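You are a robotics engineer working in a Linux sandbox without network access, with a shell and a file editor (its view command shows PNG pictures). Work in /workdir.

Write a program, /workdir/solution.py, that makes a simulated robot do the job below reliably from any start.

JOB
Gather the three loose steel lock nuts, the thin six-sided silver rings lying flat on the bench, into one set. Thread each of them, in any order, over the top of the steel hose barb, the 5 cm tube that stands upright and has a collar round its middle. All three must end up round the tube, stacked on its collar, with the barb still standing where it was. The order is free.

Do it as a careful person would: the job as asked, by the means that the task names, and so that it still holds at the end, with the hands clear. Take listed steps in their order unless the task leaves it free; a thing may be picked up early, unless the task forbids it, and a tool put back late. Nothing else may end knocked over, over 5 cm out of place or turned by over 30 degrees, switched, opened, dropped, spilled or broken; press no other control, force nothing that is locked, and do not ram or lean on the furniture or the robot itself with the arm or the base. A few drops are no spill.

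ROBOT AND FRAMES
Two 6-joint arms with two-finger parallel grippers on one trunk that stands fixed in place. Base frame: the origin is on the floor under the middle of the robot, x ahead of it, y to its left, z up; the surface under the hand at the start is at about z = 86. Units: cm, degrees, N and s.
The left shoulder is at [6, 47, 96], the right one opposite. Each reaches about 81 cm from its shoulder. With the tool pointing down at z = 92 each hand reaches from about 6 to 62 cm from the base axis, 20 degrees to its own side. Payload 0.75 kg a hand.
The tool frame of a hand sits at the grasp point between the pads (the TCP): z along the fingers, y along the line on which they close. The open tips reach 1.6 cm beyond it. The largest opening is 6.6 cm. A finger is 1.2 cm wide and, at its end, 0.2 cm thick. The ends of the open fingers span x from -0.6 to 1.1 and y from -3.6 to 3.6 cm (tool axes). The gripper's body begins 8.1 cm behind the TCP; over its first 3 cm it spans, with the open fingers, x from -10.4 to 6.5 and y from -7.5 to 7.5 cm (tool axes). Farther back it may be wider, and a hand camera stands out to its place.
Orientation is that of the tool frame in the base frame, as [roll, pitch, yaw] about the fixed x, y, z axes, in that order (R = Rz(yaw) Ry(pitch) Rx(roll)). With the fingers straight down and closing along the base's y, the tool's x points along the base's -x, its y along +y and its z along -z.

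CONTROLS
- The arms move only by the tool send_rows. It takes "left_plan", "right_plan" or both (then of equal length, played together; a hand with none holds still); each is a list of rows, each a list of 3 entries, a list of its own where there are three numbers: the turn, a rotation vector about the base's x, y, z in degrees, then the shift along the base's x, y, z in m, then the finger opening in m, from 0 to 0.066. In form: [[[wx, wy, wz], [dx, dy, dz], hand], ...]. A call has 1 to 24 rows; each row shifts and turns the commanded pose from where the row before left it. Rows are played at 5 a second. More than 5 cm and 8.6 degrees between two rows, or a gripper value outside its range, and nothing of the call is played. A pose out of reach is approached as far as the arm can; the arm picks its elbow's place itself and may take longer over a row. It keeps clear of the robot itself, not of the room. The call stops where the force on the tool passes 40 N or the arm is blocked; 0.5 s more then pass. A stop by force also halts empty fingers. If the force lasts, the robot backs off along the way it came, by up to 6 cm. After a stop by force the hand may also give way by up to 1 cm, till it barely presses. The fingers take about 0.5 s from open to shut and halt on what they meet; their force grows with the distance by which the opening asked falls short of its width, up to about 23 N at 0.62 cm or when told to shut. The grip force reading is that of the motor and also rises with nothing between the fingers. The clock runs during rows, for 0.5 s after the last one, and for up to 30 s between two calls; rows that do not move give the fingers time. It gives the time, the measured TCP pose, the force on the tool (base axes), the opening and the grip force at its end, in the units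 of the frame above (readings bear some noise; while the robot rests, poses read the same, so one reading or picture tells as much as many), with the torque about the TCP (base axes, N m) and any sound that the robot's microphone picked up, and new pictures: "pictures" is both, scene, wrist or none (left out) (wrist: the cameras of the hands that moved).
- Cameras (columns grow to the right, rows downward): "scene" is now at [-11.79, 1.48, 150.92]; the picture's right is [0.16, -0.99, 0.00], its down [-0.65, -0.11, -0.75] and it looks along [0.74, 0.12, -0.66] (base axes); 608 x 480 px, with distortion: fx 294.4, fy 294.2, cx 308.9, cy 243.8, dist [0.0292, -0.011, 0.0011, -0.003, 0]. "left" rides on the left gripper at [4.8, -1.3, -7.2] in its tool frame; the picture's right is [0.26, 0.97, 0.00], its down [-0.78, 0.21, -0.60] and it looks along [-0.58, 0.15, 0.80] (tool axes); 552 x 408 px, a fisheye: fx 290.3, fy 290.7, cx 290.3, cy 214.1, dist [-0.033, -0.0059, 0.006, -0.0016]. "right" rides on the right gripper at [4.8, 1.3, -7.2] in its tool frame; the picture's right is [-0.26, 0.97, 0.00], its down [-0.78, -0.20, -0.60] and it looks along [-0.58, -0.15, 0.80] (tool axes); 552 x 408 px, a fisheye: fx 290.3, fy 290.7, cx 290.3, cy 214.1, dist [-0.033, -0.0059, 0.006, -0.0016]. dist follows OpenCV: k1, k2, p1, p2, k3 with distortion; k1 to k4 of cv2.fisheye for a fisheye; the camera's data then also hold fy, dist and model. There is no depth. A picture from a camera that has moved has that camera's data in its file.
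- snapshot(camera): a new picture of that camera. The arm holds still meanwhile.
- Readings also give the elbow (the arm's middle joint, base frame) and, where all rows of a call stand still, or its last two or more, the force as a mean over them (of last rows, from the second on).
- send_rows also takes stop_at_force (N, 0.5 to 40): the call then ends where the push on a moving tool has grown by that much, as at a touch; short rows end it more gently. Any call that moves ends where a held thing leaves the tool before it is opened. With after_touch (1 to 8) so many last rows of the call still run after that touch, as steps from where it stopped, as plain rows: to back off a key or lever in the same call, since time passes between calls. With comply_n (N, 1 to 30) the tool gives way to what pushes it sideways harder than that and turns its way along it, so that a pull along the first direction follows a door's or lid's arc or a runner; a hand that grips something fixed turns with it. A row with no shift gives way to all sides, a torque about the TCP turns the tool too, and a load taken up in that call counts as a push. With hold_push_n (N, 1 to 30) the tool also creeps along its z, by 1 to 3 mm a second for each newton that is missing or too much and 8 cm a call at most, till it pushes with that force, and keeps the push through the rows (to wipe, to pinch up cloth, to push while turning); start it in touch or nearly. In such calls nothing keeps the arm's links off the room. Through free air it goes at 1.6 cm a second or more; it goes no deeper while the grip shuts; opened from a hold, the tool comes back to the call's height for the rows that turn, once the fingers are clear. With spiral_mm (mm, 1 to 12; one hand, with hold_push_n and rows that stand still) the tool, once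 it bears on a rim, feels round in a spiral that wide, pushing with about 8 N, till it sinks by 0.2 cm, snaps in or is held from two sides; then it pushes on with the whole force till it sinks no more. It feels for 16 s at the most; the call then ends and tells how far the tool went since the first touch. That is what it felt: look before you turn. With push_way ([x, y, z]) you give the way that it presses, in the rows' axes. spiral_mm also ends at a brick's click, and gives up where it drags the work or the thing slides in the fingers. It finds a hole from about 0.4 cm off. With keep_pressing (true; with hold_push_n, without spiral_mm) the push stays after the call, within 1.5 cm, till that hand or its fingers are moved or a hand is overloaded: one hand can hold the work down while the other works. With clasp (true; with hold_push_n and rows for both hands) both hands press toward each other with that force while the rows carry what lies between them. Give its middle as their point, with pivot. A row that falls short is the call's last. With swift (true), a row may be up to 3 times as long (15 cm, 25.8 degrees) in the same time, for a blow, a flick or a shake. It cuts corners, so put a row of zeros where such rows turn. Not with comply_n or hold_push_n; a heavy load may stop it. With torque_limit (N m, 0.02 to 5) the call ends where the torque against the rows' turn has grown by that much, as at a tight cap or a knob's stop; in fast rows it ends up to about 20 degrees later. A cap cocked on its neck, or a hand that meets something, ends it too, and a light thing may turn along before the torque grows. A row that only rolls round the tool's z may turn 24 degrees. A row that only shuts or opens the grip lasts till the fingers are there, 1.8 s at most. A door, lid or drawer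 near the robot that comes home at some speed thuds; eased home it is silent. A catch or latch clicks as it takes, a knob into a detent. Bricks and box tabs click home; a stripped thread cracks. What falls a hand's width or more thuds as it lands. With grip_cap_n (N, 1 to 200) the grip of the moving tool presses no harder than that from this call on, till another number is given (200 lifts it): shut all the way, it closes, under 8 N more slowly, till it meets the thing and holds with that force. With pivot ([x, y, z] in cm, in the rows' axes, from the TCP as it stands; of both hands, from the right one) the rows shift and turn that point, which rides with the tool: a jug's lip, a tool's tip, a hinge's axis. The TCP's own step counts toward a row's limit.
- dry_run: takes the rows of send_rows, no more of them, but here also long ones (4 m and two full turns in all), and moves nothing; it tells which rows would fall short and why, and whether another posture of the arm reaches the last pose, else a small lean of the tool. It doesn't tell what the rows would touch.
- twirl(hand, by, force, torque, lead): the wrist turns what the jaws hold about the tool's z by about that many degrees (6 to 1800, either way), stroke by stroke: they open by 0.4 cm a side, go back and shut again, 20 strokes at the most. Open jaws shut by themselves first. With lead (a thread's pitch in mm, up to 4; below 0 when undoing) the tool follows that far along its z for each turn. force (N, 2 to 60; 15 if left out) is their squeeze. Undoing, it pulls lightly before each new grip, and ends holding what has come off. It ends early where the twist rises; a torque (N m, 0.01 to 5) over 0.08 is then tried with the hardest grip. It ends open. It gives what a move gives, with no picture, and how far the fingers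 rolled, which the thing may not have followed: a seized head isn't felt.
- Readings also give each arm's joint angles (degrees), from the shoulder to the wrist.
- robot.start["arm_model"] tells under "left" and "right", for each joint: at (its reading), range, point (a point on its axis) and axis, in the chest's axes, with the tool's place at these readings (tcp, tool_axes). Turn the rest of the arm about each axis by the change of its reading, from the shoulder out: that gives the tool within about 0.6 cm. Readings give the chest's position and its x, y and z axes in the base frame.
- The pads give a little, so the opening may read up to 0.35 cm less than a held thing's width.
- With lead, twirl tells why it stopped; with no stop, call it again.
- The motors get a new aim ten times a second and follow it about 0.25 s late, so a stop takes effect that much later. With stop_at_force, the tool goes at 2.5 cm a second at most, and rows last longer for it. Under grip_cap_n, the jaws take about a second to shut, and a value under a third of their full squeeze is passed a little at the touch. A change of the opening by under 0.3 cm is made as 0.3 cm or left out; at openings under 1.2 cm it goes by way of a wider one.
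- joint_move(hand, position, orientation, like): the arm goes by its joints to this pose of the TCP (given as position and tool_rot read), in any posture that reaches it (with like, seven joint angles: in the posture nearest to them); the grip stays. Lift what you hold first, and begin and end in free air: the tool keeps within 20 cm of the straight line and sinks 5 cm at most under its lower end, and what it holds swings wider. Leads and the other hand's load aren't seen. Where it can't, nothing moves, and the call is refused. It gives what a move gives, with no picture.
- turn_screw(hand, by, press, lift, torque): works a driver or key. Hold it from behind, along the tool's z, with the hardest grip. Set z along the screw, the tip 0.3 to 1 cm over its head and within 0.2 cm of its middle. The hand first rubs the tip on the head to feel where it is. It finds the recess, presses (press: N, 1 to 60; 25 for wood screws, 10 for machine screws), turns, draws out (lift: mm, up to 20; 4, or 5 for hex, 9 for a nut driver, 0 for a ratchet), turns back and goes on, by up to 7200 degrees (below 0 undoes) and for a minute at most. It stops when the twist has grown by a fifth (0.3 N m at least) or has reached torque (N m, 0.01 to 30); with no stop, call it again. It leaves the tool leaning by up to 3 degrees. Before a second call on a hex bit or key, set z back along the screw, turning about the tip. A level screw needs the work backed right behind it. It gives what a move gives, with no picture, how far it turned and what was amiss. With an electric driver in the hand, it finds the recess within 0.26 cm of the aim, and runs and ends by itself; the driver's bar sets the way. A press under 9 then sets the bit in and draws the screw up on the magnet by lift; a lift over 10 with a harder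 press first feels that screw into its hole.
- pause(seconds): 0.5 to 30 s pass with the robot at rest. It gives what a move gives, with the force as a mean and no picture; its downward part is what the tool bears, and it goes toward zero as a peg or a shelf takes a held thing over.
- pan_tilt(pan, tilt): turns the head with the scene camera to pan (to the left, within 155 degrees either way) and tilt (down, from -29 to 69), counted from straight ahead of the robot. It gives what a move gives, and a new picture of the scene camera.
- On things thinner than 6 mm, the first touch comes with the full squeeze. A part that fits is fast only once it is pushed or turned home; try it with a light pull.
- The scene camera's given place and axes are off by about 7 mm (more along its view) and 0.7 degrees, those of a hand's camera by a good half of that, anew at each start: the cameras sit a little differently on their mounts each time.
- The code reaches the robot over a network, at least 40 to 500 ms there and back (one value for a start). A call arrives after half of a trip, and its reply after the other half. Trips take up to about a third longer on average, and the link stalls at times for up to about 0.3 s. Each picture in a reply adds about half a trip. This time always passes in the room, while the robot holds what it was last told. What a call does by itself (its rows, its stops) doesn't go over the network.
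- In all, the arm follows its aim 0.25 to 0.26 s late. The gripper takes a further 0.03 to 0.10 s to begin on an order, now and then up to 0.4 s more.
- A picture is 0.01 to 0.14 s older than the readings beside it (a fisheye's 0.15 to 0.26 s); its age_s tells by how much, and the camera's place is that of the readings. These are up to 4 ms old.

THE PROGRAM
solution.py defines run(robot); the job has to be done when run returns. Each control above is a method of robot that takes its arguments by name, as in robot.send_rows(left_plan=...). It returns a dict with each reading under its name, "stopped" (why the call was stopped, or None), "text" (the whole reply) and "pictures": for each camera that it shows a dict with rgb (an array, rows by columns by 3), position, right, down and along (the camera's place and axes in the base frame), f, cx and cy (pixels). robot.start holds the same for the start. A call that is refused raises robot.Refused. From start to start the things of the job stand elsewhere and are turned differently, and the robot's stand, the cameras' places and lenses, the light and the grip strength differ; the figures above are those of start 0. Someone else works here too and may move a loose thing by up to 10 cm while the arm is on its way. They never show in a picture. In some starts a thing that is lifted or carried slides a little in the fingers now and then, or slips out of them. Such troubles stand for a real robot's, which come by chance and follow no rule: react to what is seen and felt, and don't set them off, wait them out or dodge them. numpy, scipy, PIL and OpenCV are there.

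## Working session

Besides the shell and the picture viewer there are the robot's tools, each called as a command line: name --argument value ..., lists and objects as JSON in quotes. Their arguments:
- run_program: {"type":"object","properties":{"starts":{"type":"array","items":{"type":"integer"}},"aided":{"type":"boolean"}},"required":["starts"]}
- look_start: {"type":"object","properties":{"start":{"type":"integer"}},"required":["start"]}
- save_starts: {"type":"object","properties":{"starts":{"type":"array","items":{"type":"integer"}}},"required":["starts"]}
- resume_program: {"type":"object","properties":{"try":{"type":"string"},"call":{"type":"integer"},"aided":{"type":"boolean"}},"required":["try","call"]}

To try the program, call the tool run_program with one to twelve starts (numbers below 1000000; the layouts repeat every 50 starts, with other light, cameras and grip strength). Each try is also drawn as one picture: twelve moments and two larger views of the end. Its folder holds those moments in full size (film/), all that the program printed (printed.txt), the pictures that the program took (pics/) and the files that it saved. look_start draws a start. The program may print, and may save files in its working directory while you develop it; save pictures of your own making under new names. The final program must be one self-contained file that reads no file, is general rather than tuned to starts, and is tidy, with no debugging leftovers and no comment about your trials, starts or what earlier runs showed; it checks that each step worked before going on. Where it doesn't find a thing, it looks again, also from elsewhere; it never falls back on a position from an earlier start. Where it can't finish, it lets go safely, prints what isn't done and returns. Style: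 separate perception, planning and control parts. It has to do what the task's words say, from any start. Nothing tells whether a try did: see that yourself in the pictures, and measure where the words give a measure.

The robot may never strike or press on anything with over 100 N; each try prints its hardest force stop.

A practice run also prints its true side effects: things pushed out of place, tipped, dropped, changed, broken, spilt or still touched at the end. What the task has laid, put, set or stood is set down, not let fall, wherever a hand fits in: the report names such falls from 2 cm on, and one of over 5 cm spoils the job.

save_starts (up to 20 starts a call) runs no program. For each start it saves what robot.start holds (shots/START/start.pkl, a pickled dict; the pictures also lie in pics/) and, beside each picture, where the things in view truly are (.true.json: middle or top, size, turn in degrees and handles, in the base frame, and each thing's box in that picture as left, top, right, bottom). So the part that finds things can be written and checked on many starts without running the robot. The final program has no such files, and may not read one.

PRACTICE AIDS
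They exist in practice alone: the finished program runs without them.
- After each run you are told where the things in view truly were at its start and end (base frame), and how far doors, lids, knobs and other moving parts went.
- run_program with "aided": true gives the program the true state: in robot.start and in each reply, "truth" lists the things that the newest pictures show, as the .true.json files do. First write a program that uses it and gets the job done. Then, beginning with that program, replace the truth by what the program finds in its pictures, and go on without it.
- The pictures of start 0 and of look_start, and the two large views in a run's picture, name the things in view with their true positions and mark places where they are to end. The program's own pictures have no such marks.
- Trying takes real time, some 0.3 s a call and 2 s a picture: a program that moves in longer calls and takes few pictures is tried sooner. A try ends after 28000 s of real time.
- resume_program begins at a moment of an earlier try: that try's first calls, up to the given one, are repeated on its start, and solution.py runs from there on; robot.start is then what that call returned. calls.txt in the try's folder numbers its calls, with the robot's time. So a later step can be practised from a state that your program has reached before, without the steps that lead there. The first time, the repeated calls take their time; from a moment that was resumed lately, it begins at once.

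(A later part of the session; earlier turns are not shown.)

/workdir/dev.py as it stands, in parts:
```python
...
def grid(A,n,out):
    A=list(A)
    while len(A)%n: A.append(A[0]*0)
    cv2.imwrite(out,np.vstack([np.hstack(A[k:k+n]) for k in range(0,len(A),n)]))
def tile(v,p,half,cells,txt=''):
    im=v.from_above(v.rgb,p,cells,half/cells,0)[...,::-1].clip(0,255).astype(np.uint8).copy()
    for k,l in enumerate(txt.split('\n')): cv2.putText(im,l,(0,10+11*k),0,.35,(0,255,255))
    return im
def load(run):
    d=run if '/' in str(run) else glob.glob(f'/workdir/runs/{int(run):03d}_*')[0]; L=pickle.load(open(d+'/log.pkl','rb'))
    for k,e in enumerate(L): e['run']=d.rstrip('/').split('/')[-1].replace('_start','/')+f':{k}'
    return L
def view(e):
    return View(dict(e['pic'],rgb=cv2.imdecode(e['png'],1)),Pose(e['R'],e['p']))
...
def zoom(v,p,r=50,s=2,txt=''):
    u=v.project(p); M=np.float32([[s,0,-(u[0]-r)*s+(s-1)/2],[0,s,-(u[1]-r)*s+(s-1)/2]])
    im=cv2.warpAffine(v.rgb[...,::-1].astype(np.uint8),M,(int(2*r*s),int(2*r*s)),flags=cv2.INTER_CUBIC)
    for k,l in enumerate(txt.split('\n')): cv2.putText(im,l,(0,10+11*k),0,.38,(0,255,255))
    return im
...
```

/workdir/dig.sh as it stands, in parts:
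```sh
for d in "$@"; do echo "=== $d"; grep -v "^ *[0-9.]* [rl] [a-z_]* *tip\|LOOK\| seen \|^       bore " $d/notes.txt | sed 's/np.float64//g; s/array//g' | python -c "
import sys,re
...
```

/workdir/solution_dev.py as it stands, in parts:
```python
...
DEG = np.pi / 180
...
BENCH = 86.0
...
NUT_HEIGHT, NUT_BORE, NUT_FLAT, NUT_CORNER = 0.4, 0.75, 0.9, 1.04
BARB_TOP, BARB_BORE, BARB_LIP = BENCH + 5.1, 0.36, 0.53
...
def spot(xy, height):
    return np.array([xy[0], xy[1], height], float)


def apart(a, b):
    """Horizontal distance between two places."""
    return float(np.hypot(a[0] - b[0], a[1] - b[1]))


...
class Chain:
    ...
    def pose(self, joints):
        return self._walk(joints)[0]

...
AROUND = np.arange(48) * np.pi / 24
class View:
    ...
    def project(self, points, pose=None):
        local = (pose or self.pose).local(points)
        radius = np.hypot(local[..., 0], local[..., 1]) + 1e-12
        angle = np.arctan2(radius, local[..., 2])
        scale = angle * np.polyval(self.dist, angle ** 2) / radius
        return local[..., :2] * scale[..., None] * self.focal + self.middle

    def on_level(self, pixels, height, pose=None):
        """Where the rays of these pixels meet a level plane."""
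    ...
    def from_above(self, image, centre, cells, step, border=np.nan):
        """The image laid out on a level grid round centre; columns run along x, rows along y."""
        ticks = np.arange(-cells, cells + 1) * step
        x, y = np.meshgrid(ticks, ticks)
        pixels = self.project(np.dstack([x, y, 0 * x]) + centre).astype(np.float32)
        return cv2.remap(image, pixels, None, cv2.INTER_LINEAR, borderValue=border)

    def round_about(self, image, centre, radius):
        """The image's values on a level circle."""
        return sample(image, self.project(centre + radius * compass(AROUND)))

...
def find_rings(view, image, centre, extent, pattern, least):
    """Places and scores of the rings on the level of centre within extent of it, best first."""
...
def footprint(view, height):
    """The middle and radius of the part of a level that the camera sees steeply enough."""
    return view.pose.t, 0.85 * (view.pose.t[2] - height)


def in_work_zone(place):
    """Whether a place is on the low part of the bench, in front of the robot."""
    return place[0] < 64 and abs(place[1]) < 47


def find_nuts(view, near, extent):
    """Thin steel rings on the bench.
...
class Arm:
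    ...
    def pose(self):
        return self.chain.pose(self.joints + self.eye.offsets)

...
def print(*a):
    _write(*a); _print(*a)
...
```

```bash
cd /workdir && grep -A22 "left the tool" runs/013_start60/notes.txt | grep -v " bore " | cut -c1-250 | head -40; grep "LOOK" runs/013_start60/notes.txt | sed 's/off.* w / /' | cut -c1-200 | sed -n '20,60p'
```

```text
Trying again: the right arm was stopped: stopped in row 4 (right hand): the held thing left the tool; the commanded pose is now the measured one.
 140.0 r rise       tip [ 31.96 -12.84  94.64] miss [-0.04  0.23  0.34] q [-0.03  0.13  0.35 -0.6  -0.21  0.64] w 3.26 [0.0, 1.9, -8.6]
 144.0 r travel     tip [42.19 -3.19 94.6 ] miss [0.14 0.01 0.3 ] q [ 0.    0.3  -0.02  0.24  0.32 -0.08] w 6.56 [-13.4, -12.6, -2.7]
 144.9 r LOOK 24 inspect off [-0.    0.05 -0.4   1.86 -0.12 -1.63] ((30, 23), 0.4) [-0.01  0.01  0.   -0.02  0.01 -0.02] w 6.56 [('nut', 43.1, -2.1, 86.2, 0)]
       seen [([42.91, -1.56], 0.37, 0.009, -15)]
Trying again: no nut lies where one was expected.
 149.5 r travel     tip [20.47  8.03 94.47] miss [0.09 0.05 0.17] q [ 0.25 -0.14  0.42 -0.5  -0.38 -0.2 ] w 6.56 [-7.8, -19.1, -3.3]
 150.4 r LOOK 25 inspect off [-0.    0.05 -0.4   1.86 -0.12 -1.63] None  w 6.56 [('nut', 21.3, 8.7, 86.2, 0)]
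       seen [([20.98, 9.08], 0.23, 0.037, 27)]
       grip right [20.98  9.08 86.  ] 86.90283315663461 27.0 11.215164366220755 7.1497779108009
 154.6 r travel     tip [21.09  9.05 93.52] miss [ 0.11 -0.01 -0.78] q [ 0.01 -0.74 -0.09  0.31  0.26 -0.03] w 3.26 [7.2, 20.7, -0.5]
 156.6 r pick       tip [20.96  9.06 89.74] miss [-0.03  0.    0.17] q [-0.14  0.2  -0.02  0.45 -0.02 -0.3 ] w 3.26 [1.1, 2.4, 5.8]
 157.4 r LOOK 26 pick off [-0.    0.05 -0.4   1.86 -0.12 -1.63] None  w 3.26 []
       seen []
Trying again: no nut lies where one was expected.
 160.0 r rise       tip [20.98  9.18 93.96] miss [ 0.04  0.1  -0.34] q [-0.03 -0.6   0.47  0.17 -0.23 -0.11] w 3.26 [-0.4, 0.5, -9.5]
 164.3 r travel     tip [ 31.89 -13.06  95.2 ] miss [-0.03  0.1   0.9 ] q [ 0.07  0.95  0.38 -0.36 -0.58  0.44] w 6.56 [9.6, 10.7, 0.8]
 165.1 r LOOK 27 inspect off [-0.    0.05 -0.4   1.86 -0.12 -1.63] None  w 6.56 [('arb', 32.1, -13.1, 88.6, 0), ('nut', 31.6, -14.9, 86.2, 0)]
       seen [([31.49, -14.39], 0.19, 0.045, 20)]
       guess [ 32.11 -12.64  91.1 ]
 167.2 r travel     tip [ 34.16 -17.19  94.65] miss [-0.03  0.01  0.29] q [ 0.01  0.32  0.17 -0.01 -0.33  0.11] w 6.56 [10.7, 8.9, 0.5]
 168.0 r LOOK 28 look_from off [-0.    0.05 -0.39  1.87 -0.12 -1.64] ((148, 138), 0.26) [ 0.02 -0.01  0.    0.01  0.02  0.  ] w 6.56 [('nut', 31.6, -14.9, 86.2, 0)]
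 104.7 r LOOK 19 inspect  6.60 [('nut', 32.7, -29.0, 86.2, 0)]
 110.9 r LOOK 20 pick  3.30 [('nut', 32.7, -29.0, 86.2, 0)]
 114.2 r LOOK 21 pick  3.30 [('nut', 32.7, -29.0, 86.2, 0)]
 130.7 r LOOK 22 thread  1.70 [('nut', 30.1, -18.2, 94.4, 0)]
 133.6 r LOOK 23 thread  1.70 [('arb', 32.1, -13.1, 88.6, 0), ('nut', 31.4, -15.8, 92.3, 0)]
 144.9 r LOOK 24 inspect  6.56 [('nut', 43.1, -2.1, 86.2, 0)]
 150.4 r LOOK 25 inspect  6.56 [('nut', 21.3, 8.7, 86.2, 0)]
 157.4 r LOOK 26 pick  3.26 []
 165.1 r LOOK 27 inspect  6.56 [('arb', 32.1, -13.1, 88.6, 0), ('nut', 31.6, -14.9, 86.2, 0)]
 168.0 r LOOK 28 look_from  6.56 [('nut', 31.6, -14.9, 86.2, 0)]
 170.5 r LOOK 29 look_from  6.56 [('nut', 31.6, -14.9, 86.2, 0)]
 177.0 r LOOK 30 pick  3.26 [('arb', 32.1, -13.1, 88.6, 0), ('nut', 31.6, -14.9, 86.2, 0)]
 180.3 r LOOK 31 pick  3.26 [('arb', 32.1, -13.1, 88.6, 0), ('nut', 31.6, -14.9, 86.2, 0)]
 198.2 r LOOK 32 thread  1.73 [('nut', 31.4, -16.8, 94.5, 1)]
 201.1 r LOOK 33 thread  1.73 [('arb', 32.1, -13.1, 88.6, 0), ('nut', 31.5, -15.6, 92.5, 0)]
 206.3 r LOOK 34 thread  1.73 [('arb', 32.1, -13.1, 88.6, 0), ('nut', 32.2, -13.1, 92.0, 0)]
 212.4 r LOOK 35 enter  1.73 [('arb', 32.1, -13.1, 88.6, 0), ('nut', 32.1, -13.1, 90.4, 0)]
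 216.5 r LOOK 36 seat  1.73 [('arb', 32.1, -13.1, 88.6, 0), ('nut', 32.0, -13.2, 89.1, 0)]
 227.0 r LOOK 37 look_from  6.60 []
 229.9 r LOOK 38 look_from  6.60 []
 236.0 r LOOK 39 inspect  6.60 [('nut', 43.1, -2.1, 86.2, 0)]
 242.4 r LOOK 40 pick  3.30 [('nut', 43.1, -2.1, 86.2, 0)]
 245.8 r LOOK 41 pick  3.30 [('nut', 43.1, -2.1, 86.2, 0)]
 264.2 r LOOK 42 thread  1.73 [('nut', 31.3, -16.9, 95.2, 1)]
 266.9 r LOOK 43 thread  1.73 [('nut', 31.5, -15.7, 92.9, 1), ('arb', 32.1, -13.1, 88.6, 0), ('nut', 32.0, -13.1, 88.6, 0)]
 273.3 r LOOK 44 thread  1.73 [('nut', 32.1, -13.1, 92.3, 0), ('arb', 32.1, -13.1, 88.6, 0), ('nut', 32.0, -13.1, 88.6, 0)]
 281.0 r LOOK 45 enter  1.73 [('nut', 32.1, -13.2, 90.5, 0), ('arb', 32.1, -13.1, 88.6, 0), ('nut', 32.0, -13.1, 88.6, 0)]
 284.6 r LOOK 46 seat  1.73 [('nut', 32.1, -13.1, 89.6, 0), ('arb', 32.1, -13.1, 88.6, 0), ('nut', 32.0, -13.1, 88.6, 0)]
 295.0 r LOOK 47 look_from  6.56 []
 297.6 r LOOK 48 look_from  6.56 []
 302.2 r LOOK 49 look_from  6.56 []
 314.9 r LOOK 50 inspect  6.56 [('nut', 23.8, 1.6, 86.2, 0)]
 320.8 r LOOK 51 pick  3.26 [('nut', 23.8, 1.6, 86.2, 0)]
 323.6 r LOOK 52 pick  3.26 [('nut', 23.8, 1.6, 86.2, 0)]
 341.0 r LOOK 53 thread  1.70 [('nut', 28.4, -14.8, 95.0, 1)]
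 343.7 r LOOK 54 thread  1.70 [('nut', 32.1, -13.1, 89.0, 0), ('arb', 32.1, -13.1, 88.6, 0), ('nut', 32.0, -13.1, 88.6, 0), ('nut', 29.6, -14.4, 92.8, 1)]
 346.5 r LOOK 55 thread  1.70 [('nut', 32.1, -13.1, 89.0, 0), ('arb', 32.1, -13.1, 88.6, 0), ('nut', 32.0, -13.1, 88.6, 0), ('nut', 32.2, -13.2, 92.0, 0)]
 356.6 r LOOK 56 enter  1.70 [('nut', 32.0, -13.1, 89.0, 1), ('arb', 32.1, -13.1, 88.6, 1), ('nut', 32.0, -13.2, 88.7, 1), ('nut', 32.0, -13.2, 90.4, 0)]
 359.6 r LOOK 57 seat  1.70 [('nut', 32.1, -13.1, 89.0, 1), ('arb', 32.1, -13.1, 88.6, 1), ('nut', 32.0, -13.2, 88.7, 1), ('nut', 32.1, -13.2, 89.9, 0)]
 370.2 r LOOK 58 look_from  6.60 []
 372.8 r LOOK 59 look_from  6.60 []
```

```bash
cd /workdir && cat > t21.py <<'E'
exec(open('dev.py').read())
L=load('runs/014_start52')
P=np.array([34.1,11.8,86.9])
T=[]
for k,e in enumerate(L):
    if k<34: continue
    v=view(e); u=v.project(P)
    if 20<u[0]<530 and 20<u[1]<390 and apart(v.pose.t,P)<16:
        T.append(zoom(v,P,r=45,s=2,txt=f"{k} {e['side'][0]} d{apart(v.pose.t,P):.0f} h{v.pose.t[2]-86:.0f}"))
print(len(T),len(L))
grid(T[:24],6,'v/a.png')
E
python t21.py
```

```text
42 191
```

View /workdir/v/a.png

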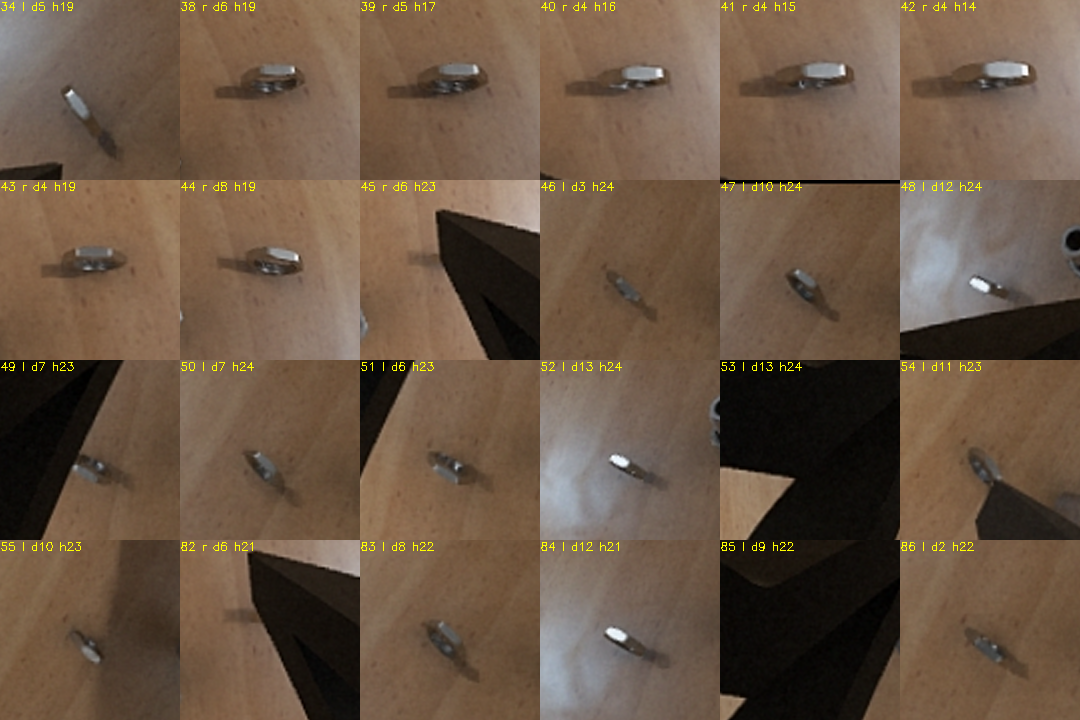

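```bash
cd /workdir && cat > t22.py <<'E'
exec(open('dev.py').read())
def cands(view, near, extent, least=0.08):
    out=[]
    pattern=[0.1],[1.0,1.4],slice(2,10)
    for top,score in find_rings(view,view.blueness,spot(near,BENCH+2*NUT_FLAT),extent,pattern,least):
        wave=np.mean(view.round_about(view.blueness,top,0.45)*np.exp(2j*AROUND))
        out.append((top,score,np.angle(wave)/2,abs(wave)/score))
    return out
if __name__=='__main__':
    L=load('runs/014_start52')
    P=np.array([34.1,11.8,87.8])
    print([t for e in L for t in e['truth'] if t['tilt']>60][:1])
    for k,e in enumerate(L):
        if k<34: continue
        v=view(e); u=v.project(P)
        if 20<u[0]<530 and 20<u[1]<390 and apart(v.pose.t,P)<16:
            c=cands(v,P,2.0)
            print(k,e['side'][0],f"d{apart(v.pose.t,P):.0f} h{v.pose.t[2]-86:.0f}",[(t[:2].round(2).tolist(),round(s,2),round(y/DEG),round(b,2)) for t,s,y,b in c])
E
python t22.py | sed 's/np.float64//g'
```

```text
[{'name': 'steel lock nut', 'centre': [34.1, 11.8, 86.9], 'size': [2.1, 1.8, 0.4], 'yaw': -16.0, 'tilt': 90, 'foot_top_z': [86.0, 87.8]}]
34 l d5 h19 [([33.81, 12.52], 0.29, -13, (0.1))]
38 r d6 h19 [([34.27, 12.19], 0.37, -10, (0.11))]
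39 r d5 h17 [([34.26, 12.16], 0.39, 0, (0.06))]
40 r d4 h16 [([34.21, 12.14], 0.35, 13, (0.11))]
41 r d4 h15 [([34.21, 12.17], 0.33, 12, (0.07))]
42 r d4 h14 [([34.14, 12.18], 0.31, 26, (0.05))]
43 r d4 h19 [([34.29, 12.15], 0.41, -12, (0.05))]
44 r d8 h19 [([34.26, 12.16], 0.35, -11, (0.14))]
45 r d6 h23 []
46 l d3 h24 [([33.86, 12.65], 0.44, -13, (0.14))]
47 l d10 h24 [([34.01, 12.56], 0.38, -33, (0.14))]
48 l d12 h24 []
49 l d7 h23 [([33.46, 12.11], 0.36, 44, (0.11))]
50 l d7 h24 [([33.83, 12.71], 0.42, -39, (0.14))]
51 l d6 h23 [([33.66, 12.12], 0.41, 64, (0.08))]
52 l d13 h24 [([33.8, 12.53], 0.08, 28, (0.14))]
53 l d13 h24 []
54 l d11 h23 [([34.12, 13.06], 0.4, 10, (0.07))]
55 l d10 h23 [([34.09, 12.4], 0.39, -36, (0.15))]
82 r d6 h21 [([35.46, 10.63], 0.26, -58, (0.28))]
83 l d8 h22 [([33.82, 12.85], 0.39, -61, (0.06))]
84 l d12 h21 [([33.99, 12.26], 0.1, 10, (0.17))]
85 l d9 h22 []
86 l d2 h22 [([33.86, 12.36], 0.48, -12, (0.16))]
87 l d7 h21 []
88 l d4 h21 [([34.03, 12.4], 0.44, -16, (0.17))]
90 l d13 h22 [([34.33, 13.39], 0.33, -15, (0.16))]
91 l d14 h21 [([33.35, 11.49], 0.29, -9, (0.12))]
92 l d12 h21 [([34.2, 11.49], 0.32, -27, (0.1))]
93 l d14 h20 []
125 l d13 h22 []
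126 l d12 h22 [([34.08, 11.53], 0.34, -25, (0.16))]
129 l d3 h21 [([34.06, 12.4], 0.44, -13, (0.18))]
133 l d13 h22 [([34.13, 13.39], 0.33, -11, (0.16))]
134 l d6 h22 []
161 l d11 h24 [([34.14, 12.31], 0.34, -19, (0.18))]
163 l d14 h23 [([33.89, 12.39], 0.3, -12, (0.16))]
165 l d2 h23 [([33.88, 12.32], 0.48, -12, (0.1))]
168 l d10 h24 [([34.12, 12.41], 0.35, -20, (0.11))]
170 l d15 h24 [([33.82, 11.42], 0.3, -22, (0.11))]
172 l d10 h24 []
```

```bash
cd /workdir && cat > t23.py <<'E'
exec(open('t22.py').read().split("if __name__")[0])
L=load('runs/014_start52')
P=np.array([34.1,12.2,87.8]); T=[]
for k in [34,38,39,40,42,43,44,46,47,50,86,88,129,165,168,83]:
    e=L[k]; v=view(e); c=cands(v,P,2.0)
    top,s=c[0][:2]
    b=v.from_above(v.blueness,top,60,2/60); b=np.clip((b-np.nanmedian(b))*500+60,0,255); b=np.dstack([np.nan_to_num(b)]*3).astype(np.uint8)
    txt=[]
    for radii in ([.45],[.6],[.75],[.45,.6,.75,.9]):
        w=np.mean([v.round_about(v.blueness,top,r)*np.exp(2j*AROUND) for r in radii]); txt.append(f"{np.angle(w)/2/DEG:.0f}/{abs(w)/s:.2f}")
    print(k,txt)
    T+= [tile(v,top,2,60,str(k)),b]
grid(T,8,'v/a.png')
E
python t23.py
```

```text
34 ['-16/0.14', '83/0.05', '78/0.05', '-45/0.01']
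38 ['-10/0.13', '50/0.12', '46/0.11', '33/0.06']
39 ['-1/0.10', '43/0.15', '42/0.10', '33/0.07']
40 ['13/0.11', '9/0.07', '41/0.02', '12/0.04']
42 ['28/0.03', '8/0.02', '-76/0.01', '69/0.01']
43 ['-10/0.06', '57/0.03', '42/0.01', '11/0.01']
44 ['-18/0.10', '36/0.06', '45/0.11', '34/0.04']
46 ['-12/0.13', '-16/0.07', '-12/0.02', '-13/0.06']
47 ['-34/0.13', '-61/0.13', '-67/0.11', '-55/0.10']
50 ['-38/0.17', '-45/0.10', '-53/0.03', '-42/0.08']
86 ['-12/0.17', '-5/0.07', '-7/0.03', '-10/0.08']
88 ['-16/0.17', '-15/0.08', '-23/0.02', '-16/0.08']
129 ['-13/0.18', '-10/0.10', '-6/0.04', '-11/0.09']
165 ['-11/0.10', '-3/0.07', '-10/0.03', '-9/0.06']
168 ['-75/0.02', '-86/0.13', '-77/0.13', '-77/0.08']
83 ['-63/0.06', '-62/0.12', '-57/0.11', '-58/0.09']
```

View /workdir/v/a.png

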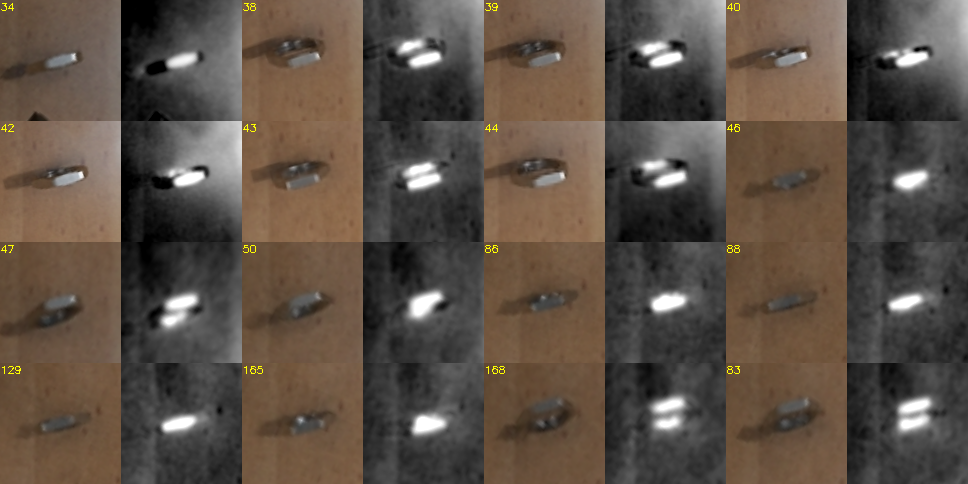

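```bash
cd /workdir && cat > t24.py <<'E'
exec(open('dev.py').read())
import sys
def standing(view, near, extent):
    out=[]
    for name,image,least in (('b',view.blueness,0.12),('l',view.light,0.15)):
        for top,score in find_rings(view,image,spot(near,BENCH+2*NUT_FLAT),extent,([0.1],[1.2],slice(0,6)),least):
            wave=np.mean(view.round_about(image,top,0.45)*np.exp(2j*AROUND))
            out.append((name,top,score,np.angle(wave)/2,abs(wave)/score))
    return out
R=[]
for d in sys.argv[2:]:
    L=load(d)
    for k,e in enumerate(L):
        if e['who'] not in('look_from','inspect') or k>110: continue
        v=view(e)
        nuts=find_nuts(v,*footprint(v,BENCH))
        barb=[np.array(t['centre']) for x in L for t in x['truth'] if 'barb' in t['name']][-1]
        for name,top,s,yaw,bar in standing(v,*footprint(v,BENCH+1.8)):
            if not in_work_zone(top): continue
            px=v.project(top)
            gap=min(apart(v.on_level(px,z),barb) for z in np.linspace(BENCH,BARB_TOP,12))
            dn=min([apart(v.on_level(px,BENCH+.3),n.place) for n in nuts]+[99])
            if gap<2 or dn<1.5: continue
            R.append((e['run'],name,top,s,yaw,bar,tile(v,top,2,45,f"{e['run']} {name}\n{top[0]:.0f},{top[1]:.0f} {s:.2f} {bar:.2f}")))
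pickle.dump(R,open(sys.argv[1],'wb'))
E
(python t24.py v/r1.pkl runs/014_start52 runs/013_start60 runs/013_start66 runs/013_start70 & python t24.py v/r2.pkl runs/013_start79 runs/014_start64 runs/014_start75 runs/014_start76; wait); python - <<'E'
exec(open('/workdir/dev.py').read())
R=pickle.load(open('v/r1.pkl','rb'))+pickle.load(open('v/r2.pkl','rb'))
print(len(R), sum(r[1]=='b' for r in R))
N=[r for r in R if r[2][0]<50 and not (r[0].startswith('014/52') and apart(r[2],(34,12))<2.5)]
print(len(N), sum(r[1]=='b' for r in N))
N.sort(key=lambda r:-r[3])
grid([r[-1] for r in N[:72]],12,'v/a.png')
E
```

```text
2375 1038
1652 648
```

View /workdir/v/a.png

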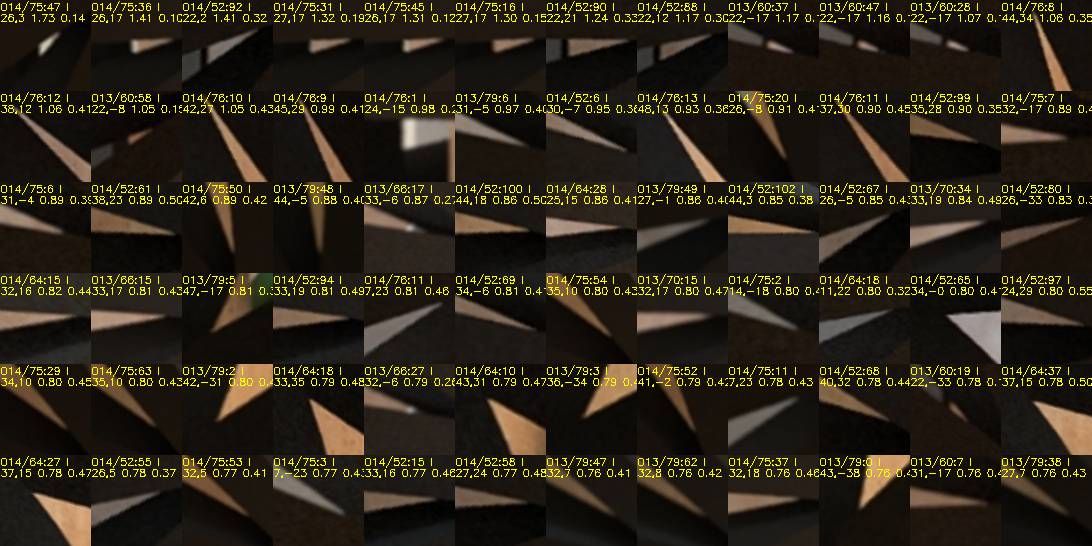

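```bash
cd /workdir && sed -i 's|            out.append((name,top,score,np.angle(wave)/2,abs(wave)/score))|            if np.isnan(view.round_about(view.grain,top,1.7)).mean()<0.15: out.append((name,top,score,np.angle(wave)/2,abs(wave)/score))|' t24.py && (python t24.py v/r1.pkl runs/014_start52 runs/013_start60 runs/013_start66 runs/013_start70 & python t24.py v/r2.pkl runs/013_start79 runs/014_start64 runs/014_start75 runs/014_start76; wait); python - <<'E'
exec(open('/workdir/dev.py').read())
R=pickle.load(open('v/r1.pkl','rb'))+pickle.load(open('v/r2.pkl','rb'))
print(len(R), sum(r[1]=='b' for r in R))
pos=lambda r:(r[0].startswith('014/52') and apart(r[2],(34,12))<2.5)
print([(r[0][7:],r[1],round(r[3],2),round(float(r[5]),2),round(r[4]/DEG)) for r in R if pos(r)])
N=[r for r in R if r[2][0]<64 and not pos(r)]
print(len(N), sum(r[1]=='b' for r in N))
N.sort(key=lambda r:r[2][0])
grid([r[-1] for r in N[:96]],12,'v/a.png')
E
```

```text
281 177
[('34', 'b', 0.27, 0.08, -8), ('34', 'l', 0.31, 0.1, -15), ('43', 'b', 0.41, 0.03, -19), ('44', 'b', 0.33, 0.2, -7), ('44', 'l', 0.25, 0.24, -11), ('46', 'b', 0.43, 0.13, -13), ('47', 'b', 0.38, 0.14, -33), ('50', 'b', 0.41, 0.16, -38), ('51', 'b', 0.4, 0.02, -86), ('52', 'l', 0.53, 0.13, 0), ('55', 'b', 0.38, 0.13, -34), ('55', 'l', 0.27, 0.21, -33), ('56', 'b', 0.17, 0.13, -22), ('58', 'b', 0.16, 0.08, 2), ('64', 'b', 0.25, 0.09, -20), ('83', 'b', 0.38, 0.06, -58), ('84', 'l', 0.54, 0.16, -9), ('86', 'b', 0.47, 0.15, -12), ('88', 'b', 0.43, 0.17, -16), ('90', 'b', 0.27, 0.2, -15), ('92', 'b', 0.32, 0.12, -27), ('94', 'b', 0.27, 0.18, -7)]
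259 160
```

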